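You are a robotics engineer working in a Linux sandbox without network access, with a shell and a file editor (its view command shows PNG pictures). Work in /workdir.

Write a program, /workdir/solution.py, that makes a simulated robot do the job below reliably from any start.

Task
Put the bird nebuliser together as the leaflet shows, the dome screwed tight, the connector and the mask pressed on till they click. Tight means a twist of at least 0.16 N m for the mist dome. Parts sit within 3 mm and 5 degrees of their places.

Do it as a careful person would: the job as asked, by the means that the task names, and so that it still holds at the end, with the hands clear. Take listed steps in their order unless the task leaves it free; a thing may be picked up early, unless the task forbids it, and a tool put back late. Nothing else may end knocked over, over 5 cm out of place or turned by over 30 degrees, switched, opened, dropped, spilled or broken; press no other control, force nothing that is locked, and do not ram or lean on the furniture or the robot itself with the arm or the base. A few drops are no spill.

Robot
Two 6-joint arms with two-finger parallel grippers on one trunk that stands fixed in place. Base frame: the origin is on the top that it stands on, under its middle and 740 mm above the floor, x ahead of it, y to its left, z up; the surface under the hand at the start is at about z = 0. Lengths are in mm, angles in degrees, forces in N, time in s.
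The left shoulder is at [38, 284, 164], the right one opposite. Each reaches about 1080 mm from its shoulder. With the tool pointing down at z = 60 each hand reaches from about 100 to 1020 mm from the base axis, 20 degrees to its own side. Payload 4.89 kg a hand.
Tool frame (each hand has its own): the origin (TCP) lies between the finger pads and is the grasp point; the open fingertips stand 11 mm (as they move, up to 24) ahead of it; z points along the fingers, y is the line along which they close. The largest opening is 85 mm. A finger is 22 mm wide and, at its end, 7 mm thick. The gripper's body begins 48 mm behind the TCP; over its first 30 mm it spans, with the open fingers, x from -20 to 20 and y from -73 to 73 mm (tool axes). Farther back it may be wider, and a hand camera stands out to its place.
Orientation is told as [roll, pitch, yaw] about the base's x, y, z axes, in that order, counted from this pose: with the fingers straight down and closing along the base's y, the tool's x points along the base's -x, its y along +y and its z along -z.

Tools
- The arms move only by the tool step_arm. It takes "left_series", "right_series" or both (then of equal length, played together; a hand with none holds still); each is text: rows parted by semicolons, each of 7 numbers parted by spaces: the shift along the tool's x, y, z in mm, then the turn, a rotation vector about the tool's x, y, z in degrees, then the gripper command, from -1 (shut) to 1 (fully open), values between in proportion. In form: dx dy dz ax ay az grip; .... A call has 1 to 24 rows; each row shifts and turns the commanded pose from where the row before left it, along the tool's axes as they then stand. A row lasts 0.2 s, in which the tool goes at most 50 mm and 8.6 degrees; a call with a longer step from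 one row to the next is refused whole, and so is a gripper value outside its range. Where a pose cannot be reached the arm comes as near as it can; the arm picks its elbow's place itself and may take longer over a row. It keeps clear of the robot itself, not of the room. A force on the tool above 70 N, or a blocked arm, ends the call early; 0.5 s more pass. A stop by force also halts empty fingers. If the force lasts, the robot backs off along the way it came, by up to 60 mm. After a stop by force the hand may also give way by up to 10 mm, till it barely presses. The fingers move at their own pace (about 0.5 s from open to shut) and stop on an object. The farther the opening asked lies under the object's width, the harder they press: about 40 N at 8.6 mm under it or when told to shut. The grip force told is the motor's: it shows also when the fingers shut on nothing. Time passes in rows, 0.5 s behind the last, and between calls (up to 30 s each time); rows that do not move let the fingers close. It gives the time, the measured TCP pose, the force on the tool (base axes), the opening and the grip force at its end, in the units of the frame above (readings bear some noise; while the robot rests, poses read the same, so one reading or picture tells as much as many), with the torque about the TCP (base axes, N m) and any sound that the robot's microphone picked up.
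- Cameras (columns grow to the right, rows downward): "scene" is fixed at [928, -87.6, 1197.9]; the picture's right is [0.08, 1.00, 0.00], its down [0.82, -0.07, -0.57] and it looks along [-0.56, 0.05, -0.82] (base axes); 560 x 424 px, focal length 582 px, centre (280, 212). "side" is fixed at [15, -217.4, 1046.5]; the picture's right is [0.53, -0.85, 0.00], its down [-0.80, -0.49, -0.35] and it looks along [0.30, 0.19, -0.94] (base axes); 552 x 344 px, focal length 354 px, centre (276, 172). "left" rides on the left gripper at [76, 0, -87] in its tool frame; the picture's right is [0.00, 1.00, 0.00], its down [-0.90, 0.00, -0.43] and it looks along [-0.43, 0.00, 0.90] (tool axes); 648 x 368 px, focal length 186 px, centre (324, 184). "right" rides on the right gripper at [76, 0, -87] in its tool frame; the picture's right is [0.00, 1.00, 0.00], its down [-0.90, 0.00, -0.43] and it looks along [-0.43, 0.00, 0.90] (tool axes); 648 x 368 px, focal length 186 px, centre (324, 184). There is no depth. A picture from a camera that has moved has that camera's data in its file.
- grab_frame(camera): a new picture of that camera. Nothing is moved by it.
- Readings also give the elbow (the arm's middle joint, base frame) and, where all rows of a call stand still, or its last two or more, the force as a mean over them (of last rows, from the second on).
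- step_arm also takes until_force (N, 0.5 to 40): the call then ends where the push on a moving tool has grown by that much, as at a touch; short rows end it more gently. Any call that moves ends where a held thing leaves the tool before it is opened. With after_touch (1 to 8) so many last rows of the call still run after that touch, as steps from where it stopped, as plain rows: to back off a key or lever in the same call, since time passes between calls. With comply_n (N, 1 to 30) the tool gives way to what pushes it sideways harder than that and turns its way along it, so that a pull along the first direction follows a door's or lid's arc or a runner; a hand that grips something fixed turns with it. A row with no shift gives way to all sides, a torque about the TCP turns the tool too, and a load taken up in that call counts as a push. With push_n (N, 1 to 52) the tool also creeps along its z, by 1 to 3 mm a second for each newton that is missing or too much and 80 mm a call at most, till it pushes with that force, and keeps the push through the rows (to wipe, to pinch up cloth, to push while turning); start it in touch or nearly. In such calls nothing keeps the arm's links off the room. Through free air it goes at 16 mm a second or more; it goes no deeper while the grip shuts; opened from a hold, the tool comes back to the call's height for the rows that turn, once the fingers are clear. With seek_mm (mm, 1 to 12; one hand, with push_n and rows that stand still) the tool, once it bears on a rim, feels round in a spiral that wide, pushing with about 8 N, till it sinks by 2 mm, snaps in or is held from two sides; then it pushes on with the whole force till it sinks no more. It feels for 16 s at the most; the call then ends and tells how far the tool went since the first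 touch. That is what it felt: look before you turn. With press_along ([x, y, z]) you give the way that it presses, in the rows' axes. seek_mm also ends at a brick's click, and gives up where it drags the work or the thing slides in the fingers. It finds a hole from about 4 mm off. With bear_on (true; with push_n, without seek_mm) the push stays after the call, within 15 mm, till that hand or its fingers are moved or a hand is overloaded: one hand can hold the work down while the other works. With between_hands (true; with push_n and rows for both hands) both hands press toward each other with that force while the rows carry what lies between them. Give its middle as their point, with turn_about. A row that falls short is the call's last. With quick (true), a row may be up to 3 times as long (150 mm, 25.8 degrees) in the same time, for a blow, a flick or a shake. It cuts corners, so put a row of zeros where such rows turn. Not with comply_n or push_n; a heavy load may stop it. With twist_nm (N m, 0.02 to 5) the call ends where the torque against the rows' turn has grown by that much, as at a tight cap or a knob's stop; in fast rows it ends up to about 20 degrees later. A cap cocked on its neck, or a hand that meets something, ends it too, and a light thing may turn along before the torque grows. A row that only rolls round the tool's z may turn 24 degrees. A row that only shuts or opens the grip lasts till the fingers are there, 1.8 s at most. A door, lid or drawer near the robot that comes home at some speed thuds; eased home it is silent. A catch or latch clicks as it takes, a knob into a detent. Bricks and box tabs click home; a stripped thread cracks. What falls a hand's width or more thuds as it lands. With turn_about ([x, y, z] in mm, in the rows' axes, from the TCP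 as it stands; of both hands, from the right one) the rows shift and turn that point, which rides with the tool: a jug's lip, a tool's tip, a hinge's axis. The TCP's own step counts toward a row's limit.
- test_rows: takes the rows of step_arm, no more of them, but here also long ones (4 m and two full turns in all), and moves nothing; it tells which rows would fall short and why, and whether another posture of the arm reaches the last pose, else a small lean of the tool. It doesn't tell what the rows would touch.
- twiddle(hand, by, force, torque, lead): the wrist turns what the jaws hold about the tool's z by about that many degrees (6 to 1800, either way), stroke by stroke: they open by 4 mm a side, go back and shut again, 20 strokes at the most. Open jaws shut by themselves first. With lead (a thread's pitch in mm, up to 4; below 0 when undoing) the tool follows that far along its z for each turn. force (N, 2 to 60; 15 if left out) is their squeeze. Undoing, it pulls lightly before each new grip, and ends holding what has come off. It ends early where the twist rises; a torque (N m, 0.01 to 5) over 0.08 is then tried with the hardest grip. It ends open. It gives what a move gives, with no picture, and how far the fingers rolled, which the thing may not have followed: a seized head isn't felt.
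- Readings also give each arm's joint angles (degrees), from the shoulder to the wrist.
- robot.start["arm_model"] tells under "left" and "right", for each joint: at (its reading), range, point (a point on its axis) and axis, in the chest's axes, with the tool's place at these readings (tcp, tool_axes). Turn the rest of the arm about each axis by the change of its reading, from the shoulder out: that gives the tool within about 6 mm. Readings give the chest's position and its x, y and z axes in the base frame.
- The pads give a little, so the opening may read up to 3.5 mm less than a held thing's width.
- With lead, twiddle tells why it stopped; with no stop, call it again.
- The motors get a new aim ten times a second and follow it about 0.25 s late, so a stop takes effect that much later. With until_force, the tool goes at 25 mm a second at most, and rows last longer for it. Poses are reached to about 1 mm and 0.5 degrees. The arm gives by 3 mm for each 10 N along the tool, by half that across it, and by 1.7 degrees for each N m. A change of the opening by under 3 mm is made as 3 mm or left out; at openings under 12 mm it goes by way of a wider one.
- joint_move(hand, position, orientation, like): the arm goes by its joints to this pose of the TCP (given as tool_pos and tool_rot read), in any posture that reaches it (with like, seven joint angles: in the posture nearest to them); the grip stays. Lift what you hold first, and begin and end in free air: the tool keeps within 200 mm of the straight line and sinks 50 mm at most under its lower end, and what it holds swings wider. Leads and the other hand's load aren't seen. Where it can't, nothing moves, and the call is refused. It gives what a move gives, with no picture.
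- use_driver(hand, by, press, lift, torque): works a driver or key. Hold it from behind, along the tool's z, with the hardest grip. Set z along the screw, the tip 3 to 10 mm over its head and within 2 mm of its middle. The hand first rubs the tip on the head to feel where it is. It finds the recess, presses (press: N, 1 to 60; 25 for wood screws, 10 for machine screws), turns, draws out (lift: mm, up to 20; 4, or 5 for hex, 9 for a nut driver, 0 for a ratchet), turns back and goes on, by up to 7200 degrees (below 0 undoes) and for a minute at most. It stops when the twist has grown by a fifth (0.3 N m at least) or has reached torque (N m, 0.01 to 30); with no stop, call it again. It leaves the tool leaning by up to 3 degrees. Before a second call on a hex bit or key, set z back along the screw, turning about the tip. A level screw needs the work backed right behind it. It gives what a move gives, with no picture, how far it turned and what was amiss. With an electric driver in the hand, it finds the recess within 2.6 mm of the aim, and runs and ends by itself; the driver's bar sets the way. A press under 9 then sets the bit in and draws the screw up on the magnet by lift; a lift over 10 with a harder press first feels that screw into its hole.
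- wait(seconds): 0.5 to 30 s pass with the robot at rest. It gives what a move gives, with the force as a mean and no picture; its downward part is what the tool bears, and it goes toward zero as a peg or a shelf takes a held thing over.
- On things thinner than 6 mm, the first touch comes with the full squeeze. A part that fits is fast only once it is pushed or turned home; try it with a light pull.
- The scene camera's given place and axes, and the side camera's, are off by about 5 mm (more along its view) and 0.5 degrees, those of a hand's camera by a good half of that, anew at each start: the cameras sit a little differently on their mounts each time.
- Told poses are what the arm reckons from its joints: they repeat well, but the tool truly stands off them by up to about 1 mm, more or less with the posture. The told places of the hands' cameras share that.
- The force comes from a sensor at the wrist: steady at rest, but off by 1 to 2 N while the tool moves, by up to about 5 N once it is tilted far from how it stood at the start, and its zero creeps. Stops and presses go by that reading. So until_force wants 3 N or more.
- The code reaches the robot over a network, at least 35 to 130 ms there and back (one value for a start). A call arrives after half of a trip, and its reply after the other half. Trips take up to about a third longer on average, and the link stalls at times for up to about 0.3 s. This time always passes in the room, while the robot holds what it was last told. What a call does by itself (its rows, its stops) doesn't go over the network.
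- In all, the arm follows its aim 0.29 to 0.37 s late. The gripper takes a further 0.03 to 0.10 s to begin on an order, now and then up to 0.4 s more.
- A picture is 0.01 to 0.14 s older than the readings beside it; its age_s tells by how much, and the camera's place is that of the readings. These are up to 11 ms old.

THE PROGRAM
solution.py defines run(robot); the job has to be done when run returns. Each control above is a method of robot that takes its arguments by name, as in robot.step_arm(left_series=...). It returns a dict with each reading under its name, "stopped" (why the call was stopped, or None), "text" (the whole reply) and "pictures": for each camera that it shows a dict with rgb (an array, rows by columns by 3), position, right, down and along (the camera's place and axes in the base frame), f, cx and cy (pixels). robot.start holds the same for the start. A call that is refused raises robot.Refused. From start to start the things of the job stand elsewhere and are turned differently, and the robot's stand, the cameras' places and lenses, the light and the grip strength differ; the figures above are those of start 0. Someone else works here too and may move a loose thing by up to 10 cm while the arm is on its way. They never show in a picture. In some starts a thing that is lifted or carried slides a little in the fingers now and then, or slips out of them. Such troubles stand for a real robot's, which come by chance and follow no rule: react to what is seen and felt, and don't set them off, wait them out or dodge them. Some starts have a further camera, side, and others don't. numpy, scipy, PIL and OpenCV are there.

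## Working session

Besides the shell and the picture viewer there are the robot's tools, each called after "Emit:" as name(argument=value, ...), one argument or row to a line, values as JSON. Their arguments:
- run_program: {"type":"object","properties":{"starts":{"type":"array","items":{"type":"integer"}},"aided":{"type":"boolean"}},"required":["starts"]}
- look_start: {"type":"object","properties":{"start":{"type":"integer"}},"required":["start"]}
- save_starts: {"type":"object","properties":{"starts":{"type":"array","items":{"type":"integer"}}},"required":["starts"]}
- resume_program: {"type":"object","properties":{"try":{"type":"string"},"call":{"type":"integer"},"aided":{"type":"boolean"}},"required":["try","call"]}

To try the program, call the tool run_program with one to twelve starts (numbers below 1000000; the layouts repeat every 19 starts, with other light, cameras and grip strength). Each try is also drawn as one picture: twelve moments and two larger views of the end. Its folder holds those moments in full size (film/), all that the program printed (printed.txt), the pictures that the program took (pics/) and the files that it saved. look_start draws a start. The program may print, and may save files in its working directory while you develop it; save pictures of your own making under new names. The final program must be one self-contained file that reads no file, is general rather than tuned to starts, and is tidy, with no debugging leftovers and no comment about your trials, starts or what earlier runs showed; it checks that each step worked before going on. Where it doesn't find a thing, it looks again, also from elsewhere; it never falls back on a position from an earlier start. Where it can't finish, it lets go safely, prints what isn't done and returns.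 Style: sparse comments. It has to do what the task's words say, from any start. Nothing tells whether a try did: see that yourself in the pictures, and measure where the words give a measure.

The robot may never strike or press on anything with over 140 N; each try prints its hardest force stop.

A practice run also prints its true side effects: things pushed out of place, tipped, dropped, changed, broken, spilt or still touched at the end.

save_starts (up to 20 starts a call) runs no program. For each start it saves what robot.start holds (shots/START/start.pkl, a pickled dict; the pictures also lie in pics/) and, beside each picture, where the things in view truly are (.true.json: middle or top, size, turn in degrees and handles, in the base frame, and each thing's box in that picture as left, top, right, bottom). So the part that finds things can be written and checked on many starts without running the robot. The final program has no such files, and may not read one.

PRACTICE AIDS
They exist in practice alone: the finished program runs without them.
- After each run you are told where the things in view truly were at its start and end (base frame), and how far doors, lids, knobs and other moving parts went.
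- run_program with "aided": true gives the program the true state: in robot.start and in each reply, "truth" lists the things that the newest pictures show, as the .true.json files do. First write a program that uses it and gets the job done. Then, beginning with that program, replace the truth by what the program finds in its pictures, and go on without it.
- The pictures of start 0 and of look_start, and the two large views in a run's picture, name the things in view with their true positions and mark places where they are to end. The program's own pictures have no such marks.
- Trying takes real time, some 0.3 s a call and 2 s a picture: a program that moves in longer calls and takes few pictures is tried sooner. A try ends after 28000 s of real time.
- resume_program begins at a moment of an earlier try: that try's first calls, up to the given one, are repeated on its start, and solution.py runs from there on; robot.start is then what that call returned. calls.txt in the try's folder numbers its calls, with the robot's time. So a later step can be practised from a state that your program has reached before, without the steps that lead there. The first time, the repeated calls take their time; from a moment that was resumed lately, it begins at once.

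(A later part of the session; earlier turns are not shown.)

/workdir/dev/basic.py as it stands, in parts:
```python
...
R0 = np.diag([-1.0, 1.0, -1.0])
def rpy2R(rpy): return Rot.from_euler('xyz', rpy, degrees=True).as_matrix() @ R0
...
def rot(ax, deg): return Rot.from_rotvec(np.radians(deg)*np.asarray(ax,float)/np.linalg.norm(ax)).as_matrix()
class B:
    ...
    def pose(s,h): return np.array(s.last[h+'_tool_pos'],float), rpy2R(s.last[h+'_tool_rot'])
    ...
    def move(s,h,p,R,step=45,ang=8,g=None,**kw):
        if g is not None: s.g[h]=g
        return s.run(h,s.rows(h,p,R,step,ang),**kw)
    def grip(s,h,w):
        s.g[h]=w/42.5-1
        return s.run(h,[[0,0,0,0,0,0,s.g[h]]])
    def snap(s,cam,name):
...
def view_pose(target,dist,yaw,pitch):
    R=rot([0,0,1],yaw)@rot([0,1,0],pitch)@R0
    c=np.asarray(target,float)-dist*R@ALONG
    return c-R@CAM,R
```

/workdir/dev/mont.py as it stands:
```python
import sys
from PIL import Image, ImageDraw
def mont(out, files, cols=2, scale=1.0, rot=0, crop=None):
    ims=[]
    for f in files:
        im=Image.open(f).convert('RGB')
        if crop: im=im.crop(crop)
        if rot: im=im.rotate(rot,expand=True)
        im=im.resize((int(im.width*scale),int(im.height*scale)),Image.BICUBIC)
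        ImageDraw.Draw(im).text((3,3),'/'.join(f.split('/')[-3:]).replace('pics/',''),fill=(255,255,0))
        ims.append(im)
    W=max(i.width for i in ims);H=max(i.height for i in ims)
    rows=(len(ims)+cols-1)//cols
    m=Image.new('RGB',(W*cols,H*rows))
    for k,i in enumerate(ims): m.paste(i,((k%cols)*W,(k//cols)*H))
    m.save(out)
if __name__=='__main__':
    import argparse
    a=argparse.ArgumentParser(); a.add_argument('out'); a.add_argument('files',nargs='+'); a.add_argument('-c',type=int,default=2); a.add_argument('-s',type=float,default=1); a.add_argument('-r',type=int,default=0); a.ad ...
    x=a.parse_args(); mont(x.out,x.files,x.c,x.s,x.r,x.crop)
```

Emit:
run_program(
  starts=[0],
  aided=true,
)

```text
start 0: the program ran to its end; ended at 91 s after 84 calls; force stops 0; side effects: none; picture: runs/005_start0/film.png
truly, at the start (base frame, mm): medicine cup middle [428.0, 89.0, 16.0], turned 155.0 degrees; mist baffle middle [244.0, -172.0, 13.0], turned 22.0 degrees; mist dome middle [127.0, -14.0, 29.0], turned 129.0 degrees; ribbed connector middle [307.0, 281.0, 15.0], turned 25.0 degrees; beak mask middle [410.0, -330.0, 30.0], turned -117.0 degrees; leaflet middle [582.0, -63.0, 133.0], turned -91.0 degrees
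truly, at the end (base frame, mm): medicine cup middle [428.0, 89.0, 16.0], turned 155.0 degrees; mist baffle middle [244.0, -172.0, 13.0], turned 22.0 degrees; mist dome middle [127.0, -14.0, 29.0], turned 129.0 degrees; ribbed connector middle [307.0, 281.0, 15.0], turned 25.0 degrees; beak mask middle [410.0, -330.0, 30.0], turned -117.0 degrees
    -9.00961894 110.        ] [343.   -8.3 110.4] [39.9, 8.8, 0.0, 117.4, 126.2, 90.0, -20.2]
right 120 [327.5         -9.00961894 110.        ] [327.5  -9.6 109.4] [41.0, 7.5, 0.0, 119.3, 127.2, 89.9, -78.9]
right 175 [320.05707953 -20.69266386 110.        ] [320.  -20.2 110.3] [40.7, 5.9, 0.0, 120.8, 126.8, 90.2, -134.4]
right 175 [335. -22. 200.] [335.2 -22.4 200.5] [39.3, 0.2, 0.0, 111.8, 112.0, 90.1, -135.7]
right 90 [335. -22. 200.] [335.3 -22.1 199.8] [39.3, 0.3, 0.0, 111.8, 111.9, 90.1, -50.6]
right 0 [315. -22. 100.] [315.4 -21.8 100.1] [34.8, 11.9, 0.0, 112.9, 108.0, 78.8, 33.4]
right -60 [342.5        -34.99038106 110.        ] [342.6 -34.8 109.4] [37.4, 6.0, 0.0, 121.0, 127.1, 89.9, 97.5]
right -110 [329.86969785 -36.09538931 110.        ] [329.8 -36.8 110. ] [38.1, 4.9, 0.0, 122.0, 126.6, 89.8, 148.2]
right -90 [335. -22. 200.] [334.  -22.  200.9] [39.7, 0.1, 0.0, 111.7, 112.0, 90.6, 129.2]
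right 0 [325. -22.  90.] [325.3 -21.   90. ] [51.7, 10.4, 0.0, 133.4, 163.4, 113.0, 47.8]
right 0 [405. -22. 150.] [405.  -21.5 150. ] [34.3, 9.2, 0.0, 110.1, 119.2, 89.8, 34.0]
85 85.0 0.0
60 59.8 0.0
40 39.9 0.0
20 19.9 0.0
0 0.0 30.5
left 0 [335. -22. 220.] [334.7 -21.7 220.6] [43.2, 4.2, 0.0, 104.4, 108.5, 89.9, 43.6]
left 0 [350. -22. 110.] [350.  -21.5 109.9] [42.0, 12.4, 0.0, 113.1, 125.5, 90.0, 41.9]
left -60 [342.5        -34.99038106 110.        ] [342.1 -35.6 110. ] [43.7, 13.3, 0.0, 111.8, 125.2, 90.0, -16.3]
left -120 [327.5        -34.99038106 110.        ] [326.9 -34.6 109.3] [44.9, 12.3, 0.0, 113.2, 125.7, 90.1, -75.3]
left -175 [320.05707953 -23.30733614 110.        ] [320.4 -23.  110.8] [44.4, 10.6, 0.0, 115.1, 125.6, 90.0, -130.4]
left -175 [335. -22. 200.] [335.5 -22.4 199.8] [43.2, 5.4, 0.0, 106.3, 111.6, 90.0, -131.5]
left -90 [335. -22. 200.] [334.6 -22.3 199.3] [43.3, 5.4, 0.0, 106.3, 111.6, 90.1, -46.6]
left 0 [315. -22. 100.] [314.4 -22.1 100.3] [38.7, 16.0, 0.0, 107.7, 107.8, 77.6, 36.9]
left 60 [342.5         -9.00961894 110.        ] [343.5  -8.8 109.7] [41.3, 10.6, 0.0, 115.3, 126.0, 89.8, 101.4]
left 110 [329.86969785  -7.90461069 110.        ] [329.3  -7.8 109.5] [42.5, 9.7, 0.0, 116.4, 126.0, 90.1, 152.4]
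left 90 [335. -22. 200.] [334.6 -21.8 201.1] [43.3, 5.0, 0.0, 106.6, 111.9, 90.2, 133.4]
left 0 [325. -22.  90.] [325.5 -22.1  89.6] [55.2, 14.6, 0.0, 126.8, 159.3, 114.3, 51.0]
left 0 [405. -22. 150.] [404.7 -22.  150.1] [38.1, 13.3, 0.0, 104.9, 118.5, 89.8, 38.0]
85 85.0 0.1
60 60.5 0.1
40 40.2 0.0
20 20.3 0.2
0 0.0 29.1
```

```bash
cd /workdir/runs/005_start0; python3 ../../dev/mont.py ../../tmp/a.png cal_right_01.png cal_left_03.png cal_left_07.png cal_left_11.png fing_left_40.png fing_left_00.png -s 1.5; python3 -c "
import pickle,sys
sys.path.insert(0,'/workdir/dev')
from basic import *
for h in ('left','right'):
  for k in range(0,13,2):
    d=pickle.load(open('cal_%s_%02d.pkl'%(h,k),'rb'))
    p=np.array(d['state'][h+'_tool_pos']);R=rpy2R(d['state'][h+'_tool_rot'])
    print(h,np.round(R.T@(d['position']-p),2),np.round(R.T@d['right'],4),np.round(R.T@d['along'],4),d['age_s'])
"
```

```text
left [ 75.86  -0.47 -86.97] [ 4.0e-04  1.0e+00 -2.1e-03] [-0.4307  0.002   0.9024] 0.029
left [ 7.583e+01 -1.000e-02 -8.693e+01] [ 0.0013  1.0001 -0.0012] [-0.4294  0.0016  0.9031] 0.044
left [ 76.19   0.54 -86.93] [0.0015 1.     0.0012] [-4.296e-01 -4.000e-04  9.030e-01] 0.049
left [ 76.6    0.48 -87.03] [-2.2e-03  1.0e+00 -7.0e-04] [-4.315e-01 -5.000e-04  9.021e-01] 0.02
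left [ 76.81  -0.29 -86.93] [ 3.e-04  1.e+00 -2.e-04] [-4.319e-01  4.000e-04  9.019e-01] 0.034
left [ 76.45  -0.22 -86.87] [1.e-03 1.e+00 5.e-04] [-4.323e-01  1.000e-04  9.018e-01] 0.034
left [ 76.15  -0.62 -86.83] [ 0.0011  1.     -0.0015] [-0.4307  0.0018  0.9025] 0.034
right [ 7.670e+01  5.000e-02 -8.673e+01] [ 4.0e-04  1.0e+00 -1.4e-03] [-0.4318  0.0016  0.902 ] 0.03
right [ 76.44   0.34 -86.7 ] [-2.e-04  1.e+00 -8.e-04] [-4.319e-01  7.000e-04  9.020e-01] 0.029
right [ 7.631e+01 -5.000e-02 -8.677e+01] [9.0000e-04 1.0001e+00 1.7000e-03] [-0.4291 -0.0012  0.9033] 0.047
right [ 76.35   0.17 -86.87] [ 1.1e-03  1.0e+00 -3.0e-04] [-4.316e-01  9.000e-04  9.020e-01] 0.036
right [ 7.688e+01 -7.000e-02 -8.683e+01] [ 5.e-04  1.e+00 -1.e-03] [-0.4301  0.0012  0.9028] 0.036
right [ 76.71  -0.22 -86.74] [-5.e-04  1.e+00 -9.e-04] [-4.291e-01  6.000e-04  9.032e-01] 0.035
right [ 7.690e+01  5.000e-02 -8.633e+01] [-4.0e-04  1.0e+00 -1.9e-03] [-0.4315  0.0015  0.9022] 0.053
```

View /workdir/tmp/a.png

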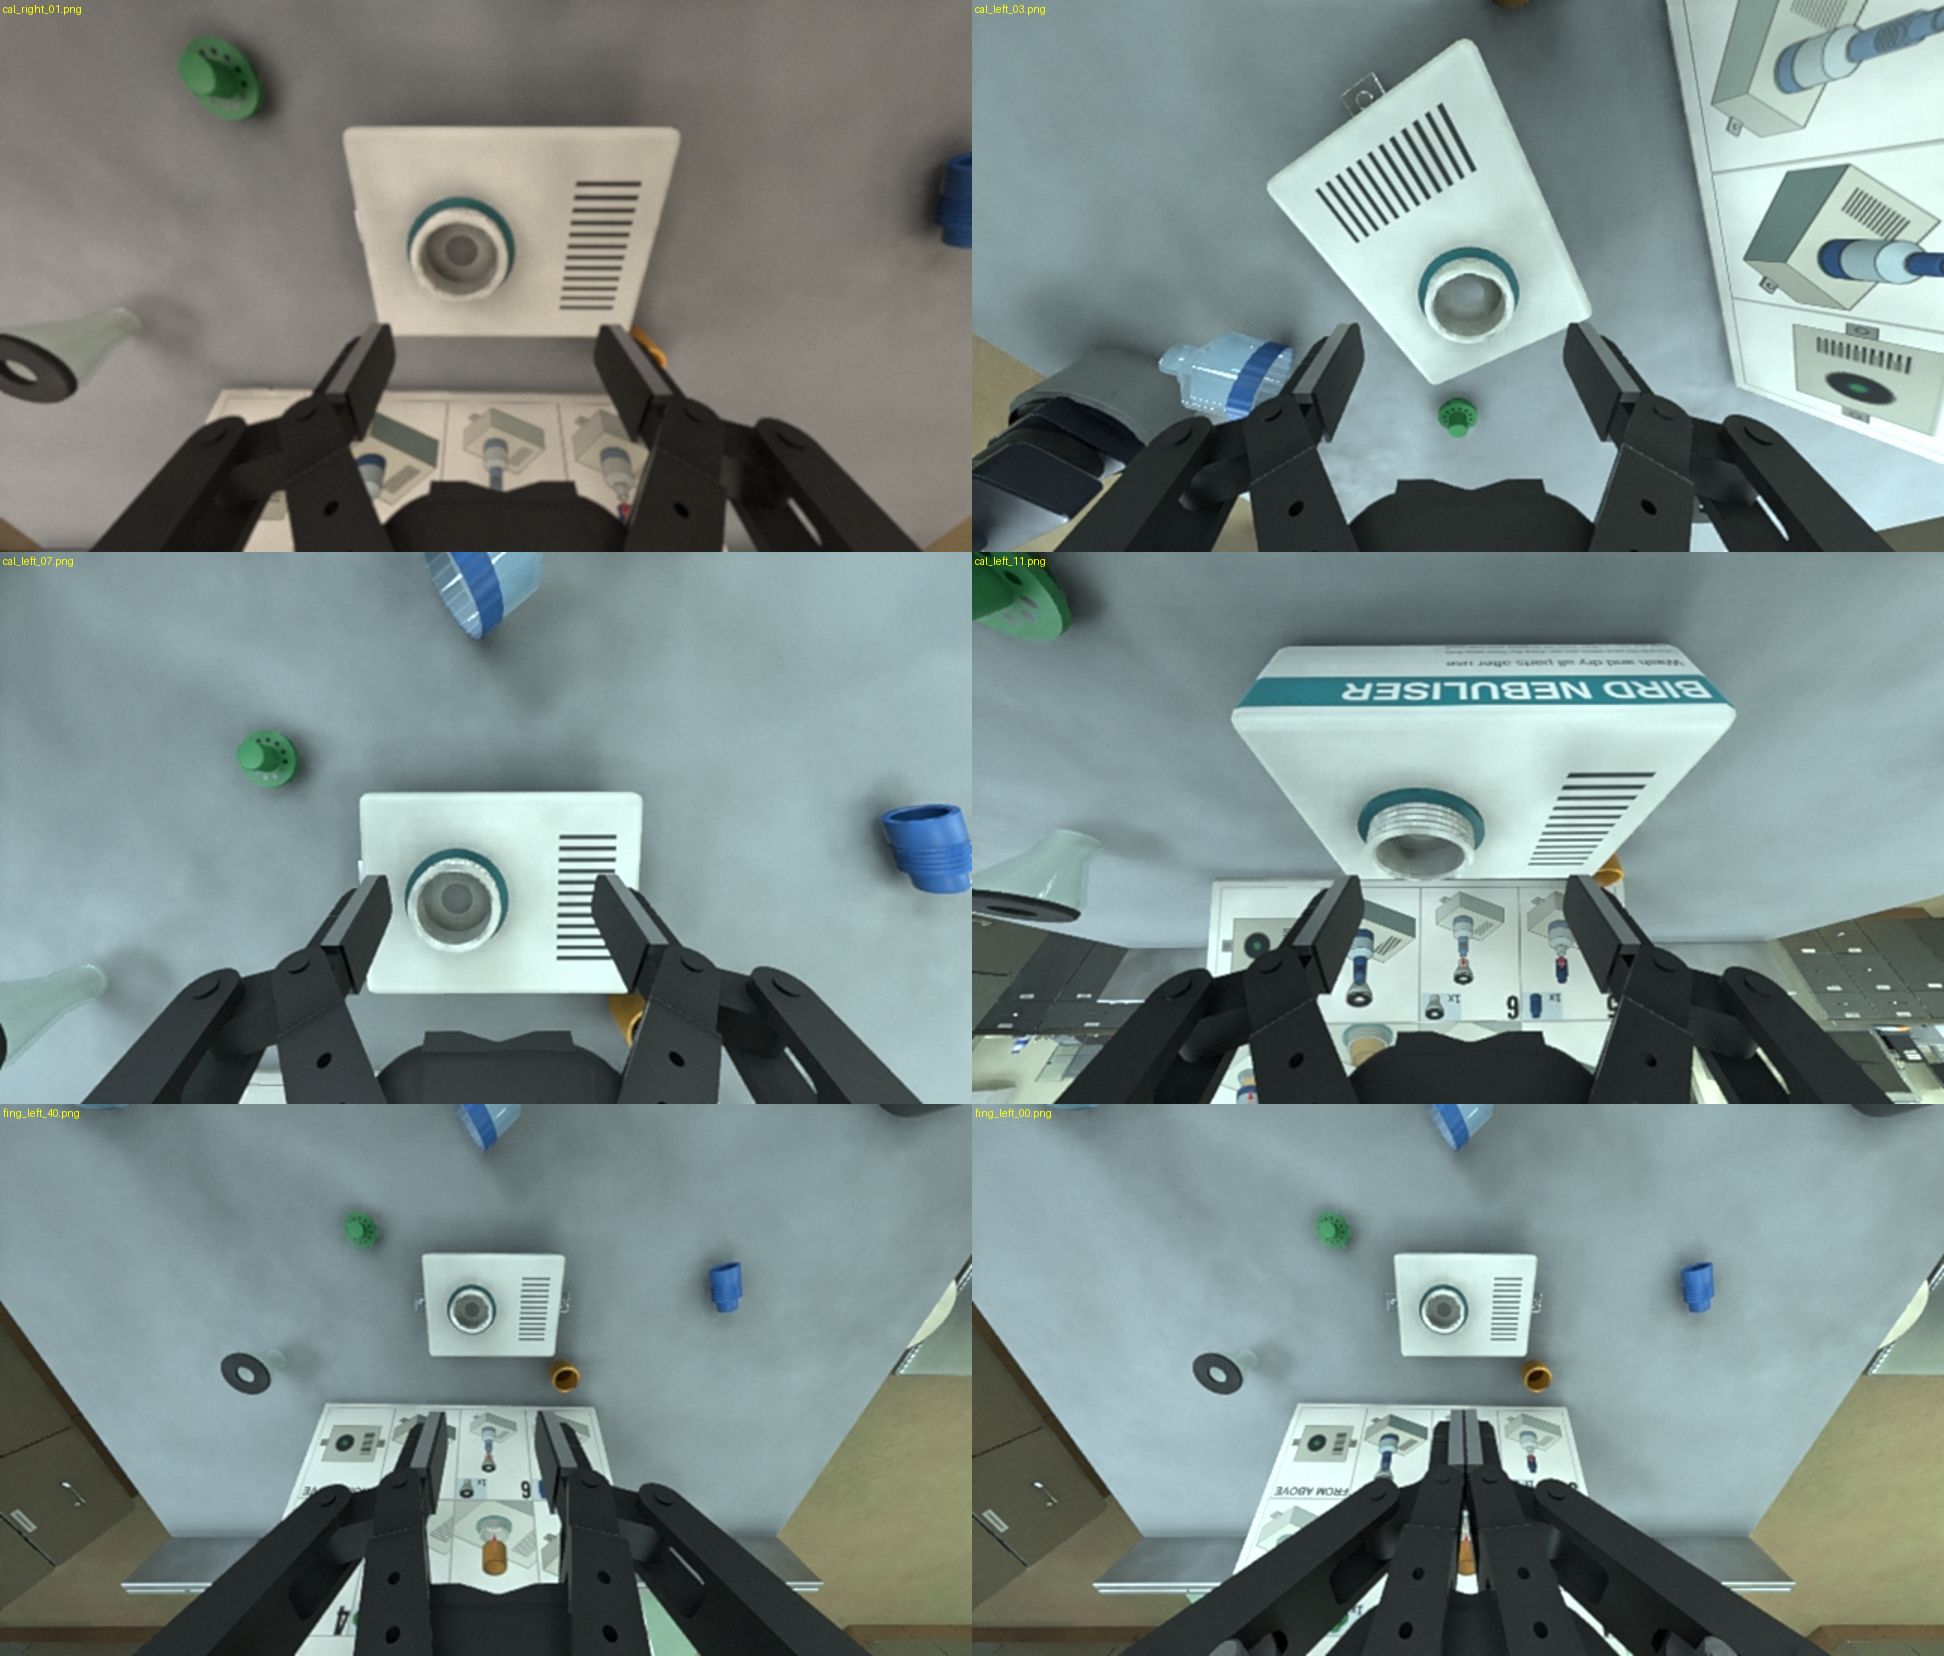

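```bash
cd /workdir; cat > dev/geo.py <<'EOF'
import pickle, numpy as np, cv2
from scipy.spatial.transform import Rotation as Rot
from scipy.ndimage import map_coordinates, gaussian_filter1d
from scipy.optimize import least_squares
def load(f):
    d=pickle.load(open(f,'rb'))
    M=np.array([d['right'],d['down'],d['along']],float).T
    U,_,Vt=np.linalg.svd(M); d['Rc']=U@Vt; d['pc']=np.array(d['position'],float)
    return d
def proj(d,P,cal=None):
    R,p=d['Rc'],d['pc']; f=d['f']; k=0
    if cal is not None:
        p=p+R@cal[:3]; R=R@Rot.from_rotvec(np.radians(cal[3:6])).as_matrix()
        if len(cal)>6: f=f*(1+cal[6]); k=cal[7]
    q=(P-p)@R; x=q[...,:2]/q[...,2:]
    x=x*(1+k*(x**2).sum(-1,keepdims=True))
    return x*f+[d['cx']-0.5,d['cy']-0.5]
def ortho(d,c,half,z,res=0.25,cal=None):
    a=np.arange(-half,half,res)
    X,Y=np.meshgrid(c[0]+a,c[1]+a,indexing='ij')
    uv=proj(d,np.stack([X,Y,np.full_like(X,z)],-1),cal).astype(np.float32)
    return cv2.remap(d['rgb'],uv[...,0],uv[...,1],cv2.INTER_CUBIC)
EOF
python3 -c "
import sys; sys.path.insert(0,'dev')
from geo import *
from PIL import Image
ims=[ortho(load('runs/005_start0/cal_left_%02d.pkl'%k),(335,-10),100,55,0.4) for k in (0,1,4,6,7,11)]
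Image.fromarray(np.vstack([np.hstack(ims[:3]),np.hstack(ims[3:])])).save('tmp/a.png')
"
```

```text
(no output)
```

View /workdir/tmp/a.png

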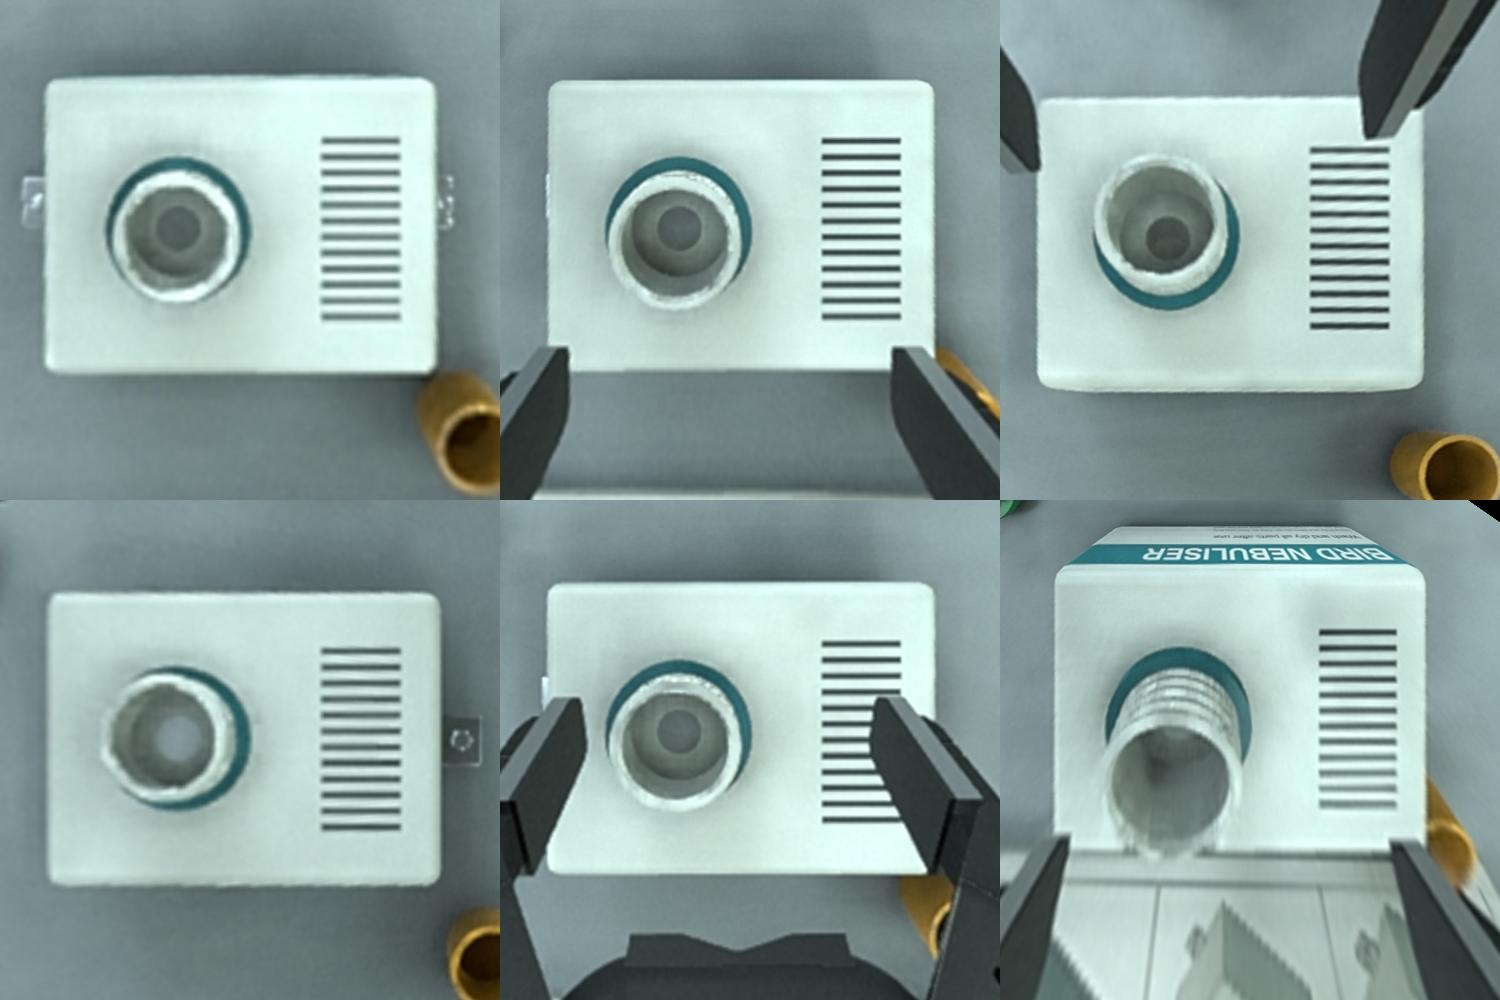

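```bash
cd /workdir; cat > dev/ba0.py <<'EOF'
import sys; sys.path.insert(0,'/workdir/dev')
from geo import *
def Rz(a): a=np.radians(a); return np.array([[np.cos(a),-np.sin(a),0],[np.sin(a),np.cos(a),0],[0,0,1]])
# g: x,y,z,yaw, ringR, slot x0, pitch, y0,y1, ringz
def model(g):
    P=[];N=[];K=[]
    for a in np.linspace(0,2*np.pi,48,endpoint=False):
        n=np.array([np.cos(a),np.sin(a),0]); P.append(g[4]*n+[0,0,g[9]]);N.append(n);K.append(0)
    for i in range(12):
        x=g[5]+(i-5.5)*g[6]
        for t in (0.15,0.5,0.85): P.append([x,g[7]+t*(g[8]-g[7]),0]);N.append([1,0,0]);K.append(1)
        P.append([x,g[7],0]);N.append([0,-1,0]);K.append(2)
        P.append([x,g[8],0]);N.append([0,1,0]);K.append(2)
    R=Rz(g[3]); return np.array(P,float)@R.T+g[:3],np.array(N,float)@R.T,np.array(K)
def measure(d,g,cal,rng):
    P,N,K=model(g); img=d['rgb'][...,0].astype(float)
    out=[]
    for i in range(len(P)):
        r=rng if K[i]!=1 else min(rng,3)
        s=np.arange(-r-2,r+2.01,0.2)
        uv=proj(d,P[i]+s[:,None]*N[i],cal)
        v=map_coordinates(img,[uv[:,1],uv[:,0]],order=1)
        if v.max()<140: continue
        if K[i]==1:
            w=gaussian_filter1d(v,3); j=10+np.argmin(w[10:-10])
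            if j in(10,len(s)-11) or min(v[:j].max(),v[j:].max())<w[j]+30: continue
            o=(w[j-1]-w[j+1])/(2*(w[j-1]-2*w[j]+w[j+1]))
        else:
            w=gaussian_filter1d(v,4,order=1); j=10+np.argmax(w[10:-10])
            if j in(10,len(s)-11) or w[j]<2: continue
            if K[i]==0:
                u=proj(d,P[i]+(s[j]-1.6)*N[i],cal); c=d['rgb'][int(round(u[1])),int(round(u[0]))].astype(float)
                if c[0]>0.72*c[1] or c[1]<50: continue
            o=(w[j-1]-w[j+1])/(2*(w[j-1]-2*w[j]+w[j+1]))
        q=P[i]+(s[j]+o*0.2)*N[i]; T=np.cross(N[i],[0,0,1])
        a=proj(d,q,cal); t=proj(d,q+T*0.1,cal)-a; t/=np.linalg.norm(t)
        out.append((i,a[0],a[1],t[1],-t[0]))
    return np.array(out)
if __name__=='__main__':
  for h,c0 in(('left',[-2,0,0]),('right',[-3,0,0])):
    D=[load('/workdir/runs/005_start0/cal_%s_%02d.pkl'%(h,k)) for k in range(13)]
    g=np.array([329,-40,54,0,29,0,6.4,57,88,0.]); cal=np.zeros(8)
    for it in range(8):
        M=[measure(d,g,cal,8 if it<3 else 2.5) for d in D]
        if it<3: M=[m[model(g)[2][m[:,0].astype(int)]!=1] for m in M]
        def res(x):
            P=model(x[:10])[0]
            r=[((proj(d,P[m[:,0].astype(int)],x[10:])-m[:,1:3])*m[:,3:5]).sum(1) for d,m in zip(D,M)]
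            pr=[(x[[5,6,9]]-[0,6.4,0])*([10,100,10] if it<3 else [.01,.01,.01]),x[16:18]*(1e3 if it<5 else 1)]
            return np.concatenate(r+pr)
        s=least_squares(res,np.r_[g,cal],loss='soft_l1',f_scale=0.3); g,cal=s.x[:10],s.x[10:]
        if it in (4,7): print(h,np.round(g,2),np.round(cal,3),np.median(abs(s.fun)),[len(m) for m in M])
    P=model(g)[0]
    for d,m in zip(D,M):
        f=lambda t:((proj(d,P[m[:,0].astype(int)]+[t[0],t[1],0],cal)-m[:,1:3])*m[:,3:5]).sum(1)
        s=least_squares(f,[0,0],loss='soft_l1',f_scale=.2); print('   ',np.round(s.x,2),round(np.median(abs(s.fun)),3),end='')
    print()
    np.save('/workdir/dev/cal0_%s.npy'%h,cal)
EOF
python3 dev/ba0.py
```

```text
left [ 3.2803e+02 -4.0860e+01  5.0750e+01 -5.0000e-02  2.9000e+01  1.6000e-01
  6.4100e+00  5.7140e+01  8.8820e+01  8.8000e-01] [-2.654 -0.079  4.084  0.012  0.098  0.148  0.     0.   ] 0.12276165671826572 [88, 87, 88, 88, 88, 88, 89, 74, 86, 87, 90, 89, 106]
left [ 3.2802e+02 -4.0880e+01  5.0760e+01 -6.0000e-02  2.9020e+01  1.7000e-01
  6.4100e+00  5.7190e+01  8.8860e+01  8.1000e-01] [-2.668e+00 -1.300e-02  3.599e+00  3.500e-02  1.020e-01  1.610e-01
  2.000e-03  5.000e-03] 0.12155438116907796 [88, 87, 88, 88, 88, 88, 89, 74, 86, 87, 90, 89, 106]
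    [0.13 0.04] 0.086    [0.14 0.09] 0.049    [-0.09 -0.06] 0.042    [0.12 0.03] 0.045    [-0.14 -0.09] 0.065    [0.08 0.14] 0.071    [0.17 0.39] 0.05    [-0.06 -0.14] 0.101    [-0.07 -0.05] 0.074    [-0.03  0.04] 0.05    [0.03 0.44] 0.054    [-0.02 -0.05] 0.145    [-0.05 -0.13] 0.089
right [ 3.2785e+02 -3.9660e+01  5.0220e+01  9.0000e-02  2.8740e+01  1.5000e-01
  6.4000e+00  5.7210e+01  8.8720e+01  2.0000e-02] [-3.619 -0.575  4.05  -0.056 -0.13  -0.236  0.     0.   ] 0.1116492745930878 [60, 82, 82, 84, 82, 65, 64, 66, 80, 80, 63, 77, 75]
right [ 3.2785e+02 -3.9680e+01  5.0250e+01  8.0000e-02  2.8760e+01  1.5000e-01
  6.4000e+00  5.7240e+01  8.8730e+01 -0.0000e+00] [-3.641 -0.467  3.268 -0.022 -0.122 -0.23   0.004  0.004] 0.103187983088682 [60, 82, 82, 84, 82, 64, 65, 66, 80, 80, 63, 77, 73]
    [0.05 0.09] 0.049    [ 0.21 -0.06] 0.064    [-0.04  0.15] 0.06    [-0.08 -0.  ] 0.058    [ 0.29 -0.06] 0.05    [-0.1   0.09] 0.06    [-0.   0.1] 0.055    [-0.06  0.03] 0.096    [0.01 0.24] 0.056    [-0.1  -0.14] 0.061    [-0.07  0.1 ] 0.038    [-0.02 -0.18] 0.15    [-0.07 -0.05] 0.093
```

```bash
cd /workdir; cat > solution.py <<'EOF'
import sys
sys.path.insert(0,'/workdir/dev')
from basic import *
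def RZ(y,pitch=0): return rot([0,0,1],y)@rot([0,1,0],pitch)@R0
def T(b,name):
    for cam in ('scene','side'):
        for t in b.r.grab_frame(camera=cam)['truth']:
            if t['name']==name: return t
def run(robot):
    b=B(robot)
    b.move('left',[400,420,380],R0)
    b.move('right',[400,-420,380],R0)
    def still(h): b.run(h,[[0,0,0,0,0,0,b.g[h]]]*2)
    def show(h,o,name,s,dists,hold_yaw,dz=0):
        P=np.array([330,-20*s,300.])
        b.move(h,P,RZ(hold_yaw)); still(h)
        b.move(o,[330,330*s,330],RZ(-90*s,-40))
        for k,(d,pitch) in enumerate(dists):
            p,R=view_pose(P+[0,0,dz],d,-90*s,pitch)
            b.move(o,p,R); still(o); print(name,np.round(p),b.pose(o)[0],b.last[o+'_joint angles']); b.snap(o,name+'_%d'%k)
        b.snap(h,name+'_own')
        b.move(o,[330,330*s,330],RZ(-90*s,-40))
    show('right','left','grip_a',1,[(330,-64.5)],0,100)
    show('right','left','grip_b',1,[(330,-64.5)],90,100)
    b.move('left',[400,420,380],R0)
    for name,h,o,s,z in (('beak mask','right','left',1,60),('mist baffle','right','left',1,38),('medicine cup','right','left',1,38)):
        t=T(b,name); c=np.array(t['centre']); 
        yaw=0 if name!='medicine cup' else 0
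        b.move(h,[c[0]-20,c[1],300],RZ(yaw)); b.move(h,[c[0],c[1],130],RZ(yaw))
        t=T(b,name); c=np.array(t['centre']); 
        b.move(h,[c[0],c[1],130],RZ(yaw),g=0.8)
        b.move(h,[c[0],c[1],z],RZ(yaw),step=20,until_force=8)
        b.grip(h,0); print(name,b.last[h+'_grip_width'],b.last[h+'_gripper_force'],b.last[h+'_ft_force'])
        b.move(h,[c[0],c[1],130],RZ(yaw));b.move(h,[c[0]-20,c[1],300],RZ(yaw))
        show(h,o,name.split()[1],s,[(150,-64.5),(150,-100)],0,-15)
        b.move(o,[400,420*s,380],R0)
        b.move(h,[c[0]-20,c[1],300],RZ(yaw)); b.move(h,[c[0],c[1],130],RZ(yaw)); b.move(h,[c[0],c[1],z+8],RZ(yaw));b.move(h,[c[0],c[1],z-2],RZ(yaw),until_force=5)
        b.grip(h,76); b.move(h,[c[0],c[1],130],RZ(yaw));b.move(h,[c[0]-20,c[1],300],RZ(yaw))
EOF
```

```text
(no output)
```

Emit:
run_program(
  starts=[0],
  aided=true,
)

```text
start 0: the program ran to its end; ended at 147 s after 103 calls; force stops 0; side effects: none; picture: runs/006_start0/film.png
truly, at the start (base frame, mm): medicine cup middle [428.0, 89.0, 16.0], turned 155.0 degrees; mist baffle middle [244.0, -172.0, 13.0], turned 22.0 degrees; mist dome middle [127.0, -14.0, 29.0], turned 129.0 degrees; ribbed connector middle [307.0, 281.0, 15.0], turned 25.0 degrees; beak mask middle [410.0, -330.0, 30.0], turned -117.0 degrees; leaflet middle [582.0, -63.0, 133.0], turned -91.0 degrees
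truly, at the end (base frame, mm): medicine cup middle [427.0, 89.0, 16.0], turned 154.0 degrees; mist baffle middle [244.0, -172.0, 13.0], turned 22.0 degrees; mist dome middle [127.0, -14.0, 29.0], turned 129.0 degrees; ribbed connector middle [307.0, 281.0, 15.0], turned 25.0 degrees; beak mask middle [409.0, -329.0, 30.0], turned -117.0 degrees; leaflet middle [582.0, -63.0, 133.0], turned -91.0 degrees
grip_a [330. 199. 431.] [329.3 198.9 431.1] [-29.2, -31.1, 0.0, 109.5, 32.6, 38.1, -142.5]
grip_b [330. 199. 431.] [330.6 198.8 430.2] [-28.9, -30.8, 0.0, 109.5, 33.1, 38.1, -141.8]
beak mask 57.7 40.1 [0.1, 0.3, 0.7]
mask [330.  19. 316.] [330.   18.5 315.5] [9.9, -20.2, 0.0, 137.1, 137.0, 27.3, -67.8]
mask [330.  30. 288.] [330.2  26.  297.6] [3.8, 6.6, 0.0, 148.0, 205.5, 4.6, -39.1]
STOP stopped in row 1 (right hand): the force on the tool changed by as much as was asked; the commanded pose now lies on the row's line, as far along as the tool got
mist baffle 17.5 40.0 [0.3, 0.7, 0.9]
baffle [330.  19. 316.] [330.7  18.8 316.3] [9.8, -20.2, 0.0, 136.7, 135.5, 27.2, -68.5]
baffle [330.  30. 288.] [330.   26.1 297.6] [3.8, 8.1, 0.0, 147.6, 210.7, 4.9, -35.2]
STOP stopped in row 1 (right hand): the force on the tool changed by as much as was asked; the commanded pose now lies on the row's line, as far along as the tool got
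medicine cup 38.1 39.2 [0.3, 0.8, 0.5]
cup [330.  19. 316.] [329.   18.9 315.7] [9.8, -20.4, 0.0, 136.9, 135.6, 27.3, -68.7]
cup [330.  30. 288.] [330.   25.2 297.5] [4.0, 8.5, 0.0, 147.4, 211.4, 4.9, -34.4]
STOP stopped in row 1 (right hand): the force on the tool changed by as much as was asked; the commanded pose now lies on the row's line, as far along as the tool got
```

```bash
cd /workdir; cat > dev/side_ortho.py <<'EOF'
import sys; sys.path.insert(0,'/workdir/dev')
from geo import *
from basic import rpy2R
from PIL import Image, ImageDraw
def plane(d,o,ex,ey,xr,yr,res,cal,grid=10):
    X,Y=np.meshgrid(np.arange(xr[0],xr[1],res),np.arange(yr[0],yr[1],res))
    uv=proj(d,o+X[...,None]*ex+Y[...,None]*ey,cal).astype(np.float32)
    im=Image.fromarray(cv2.remap(d['rgb'],uv[...,0],uv[...,1],cv2.INTER_CUBIC)); dr=ImageDraw.Draw(im)
    for x in range(int(np.ceil(xr[0]/grid))*grid,xr[1],grid):
        dr.text(((x-xr[0])/res-6,2),str(x),fill=(255,0,0))
        for y in range(int(np.ceil(yr[0]/grid))*grid,yr[1],grid):
            u,v=(x-xr[0])/res,(y-yr[0])/res; dr.ellipse([u-1,v-1,u+1,v+1],fill=(255,0,0))
    for y in range(int(np.ceil(yr[0]/grid))*grid,yr[1],grid): dr.text((2,(y-yr[0])/res-5),str(y),fill=(255,0,0))
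    return np.array(im)
if __name__=='__main__':
    cal=np.load('/workdir/dev/cal0_left.npy'); out=[]
    for n,ax in (('grip_a_0',0),('grip_b_0',1)):
        d=load('/workdir/runs/006_start0/%s.pkl'%n); p=np.array(d['state']['right_tool_pos']);R=rpy2R(d['state']['right_tool_rot'])
        out.append(plane(d,p,R[:,ax],R[:,2],(-130,130),(-320,40),0.5,cal,20))
    Image.fromarray(np.hstack(out)).save('/workdir/tmp/a.png'); out=[]
    for n in ('mask_0','baffle_0','cup_0'):
        d=load('/workdir/runs/006_start0/%s.pkl'%n); p=np.array(d['state']['right_tool_pos']);R=rpy2R(d['state']['right_tool_rot'])
        out.append(plane(d,p,R[:,0],R[:,2],(-40,40),(-15,70),0.16,cal,5))
    Image.fromarray(np.hstack(out)).save('/workdir/tmp/b.png')
EOF
python3 dev/side_ortho.py; cd runs/006_start0;  python3 ../../dev/mont.py ../../tmp/c.png mask_own.png baffle_own.png cup_own.png mask_1.png baffle_1.png cup_1.png -c 3 -s 2 --crop 204 90 454 290
```

```text
(no output)
```

View /workdir/tmp/a.png

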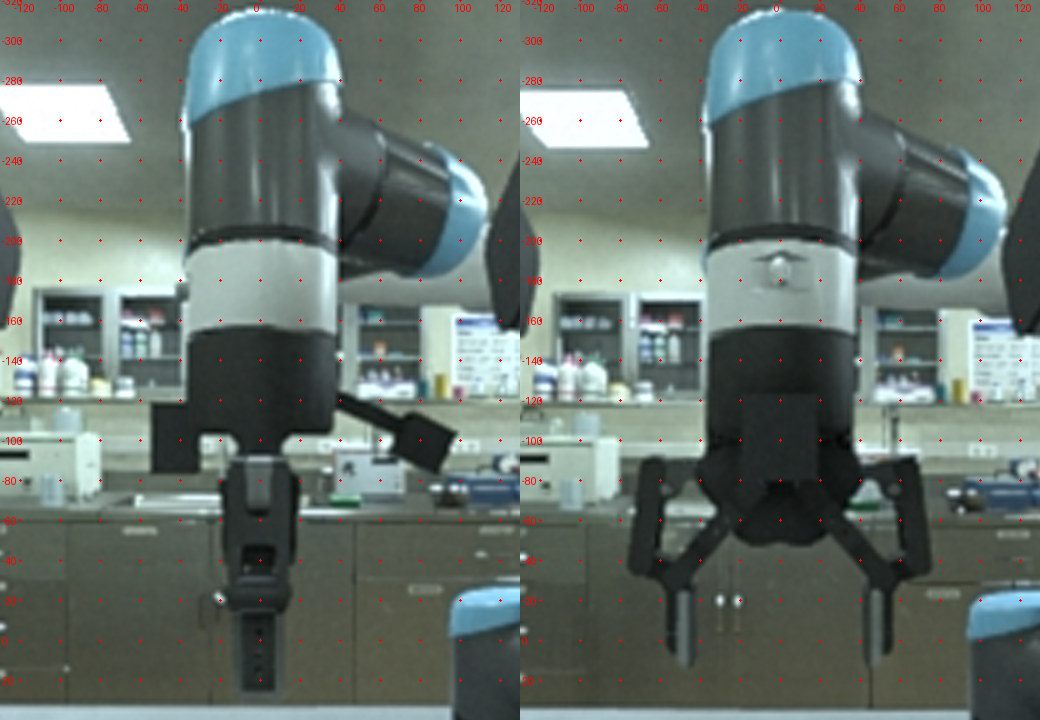

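View /workdir/tmp/b.png

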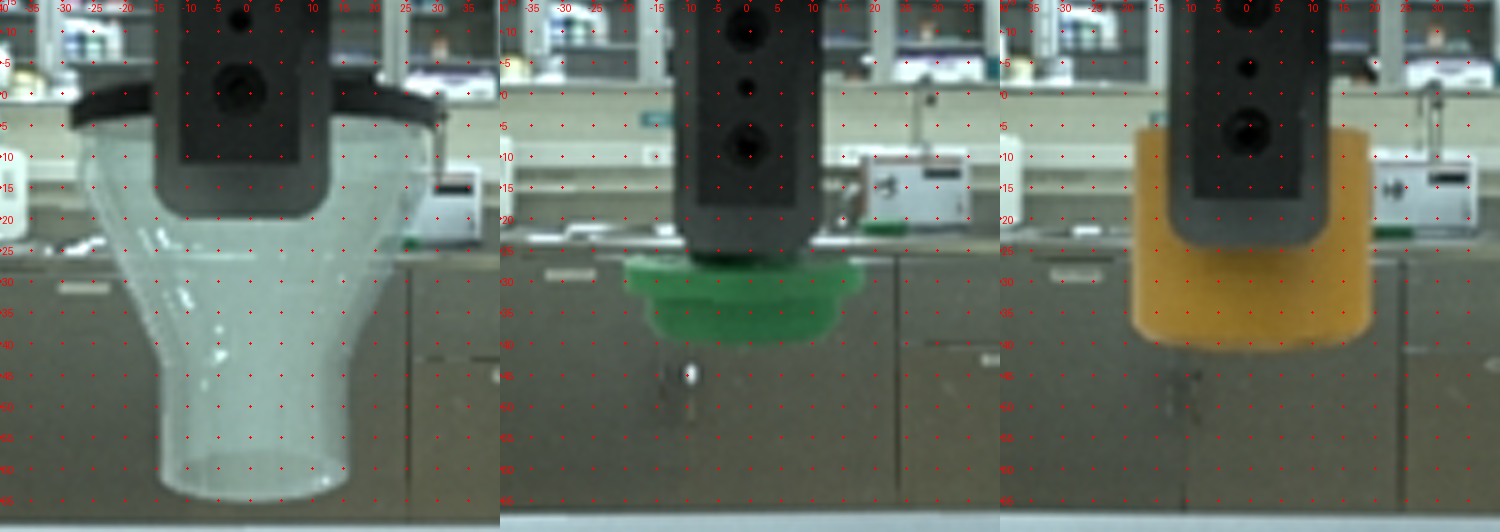

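View /workdir/tmp/c.png

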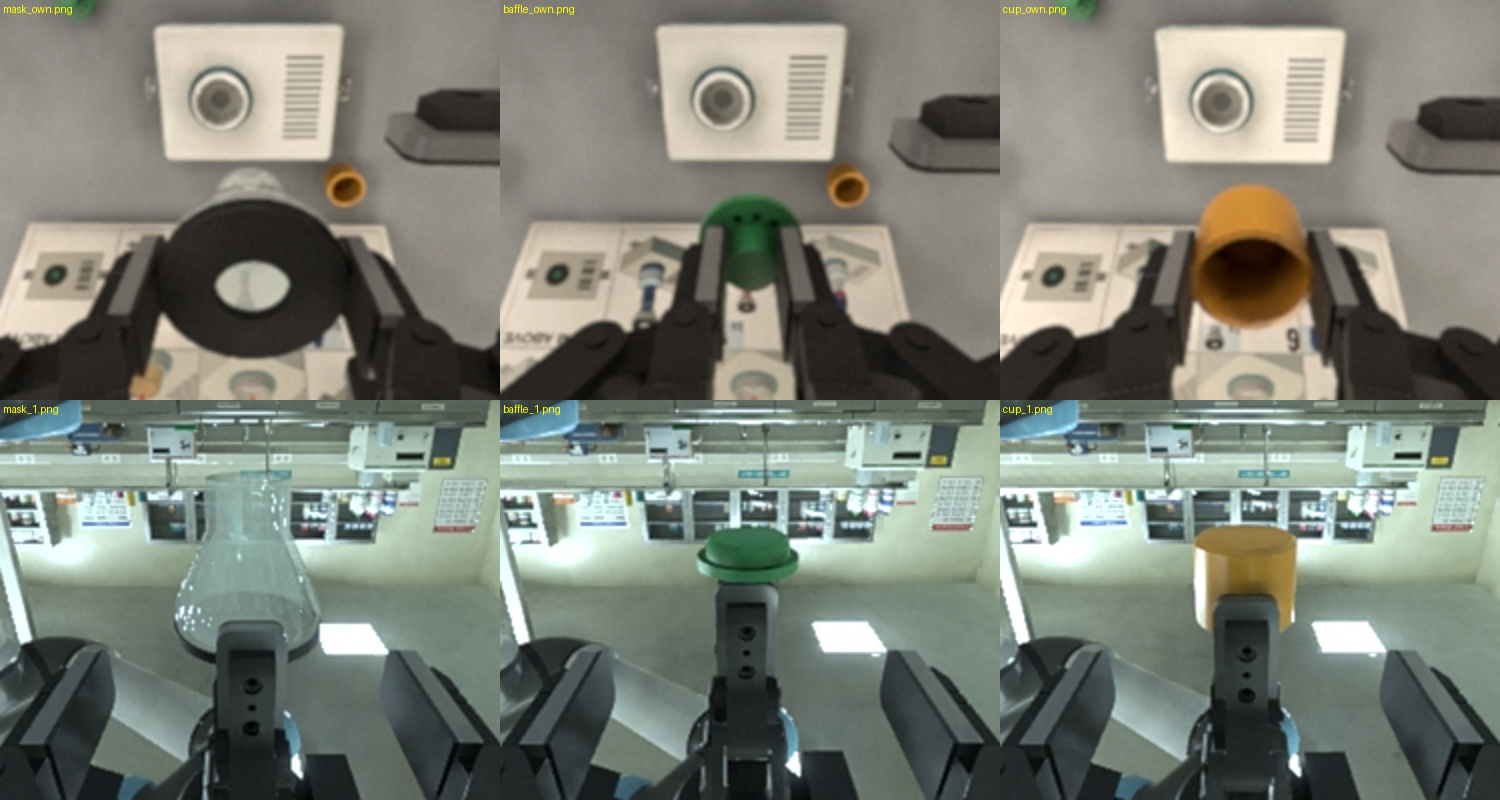

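```bash
cd /workdir; cat > tmp/pole.py <<'EOF'
import sys; sys.path.insert(0,'/workdir/dev')
from side_ortho import *
def sp(i,c):
    d=dict(pickle.load(open('/workdir/shots/%d/start.pkl'%i,'rb'))['pictures'][c])
    d['Rc']=np.array([d['right'],d['down'],d['along']]).T; d['pc']=d['position']; return d
out=[]
for i,c in ((14,'side'),(8,'side'),(9,'scene')):
    d=sp(i,c); print(d['pc']); out.append(plane(d,np.zeros(3),np.array([1.,0,0]),np.array([0,0,-1.]),(-250,150),(-700,50),1.2,None,50))
for i,c in ((3,'scene'),(5,'scene')):
    d=sp(i,c); print(d['pc']); out.append(plane(d,np.zeros(3),np.array([0.,1,0]),np.array([0,0,-1.]),(-200,200),(-700,50),1.2,None,50))
Image.fromarray(np.hstack(out)).save('/workdir/tmp/a.png')
EOF
python3 tmp/pole.py
```

```text
[174.9 927.3 625.9]
[ -394.7 -1183.2   974.5]
[-505.5 -738.5 1019.2]
[915.1  66.3 753.7]
[975.  134.  753.9]
```

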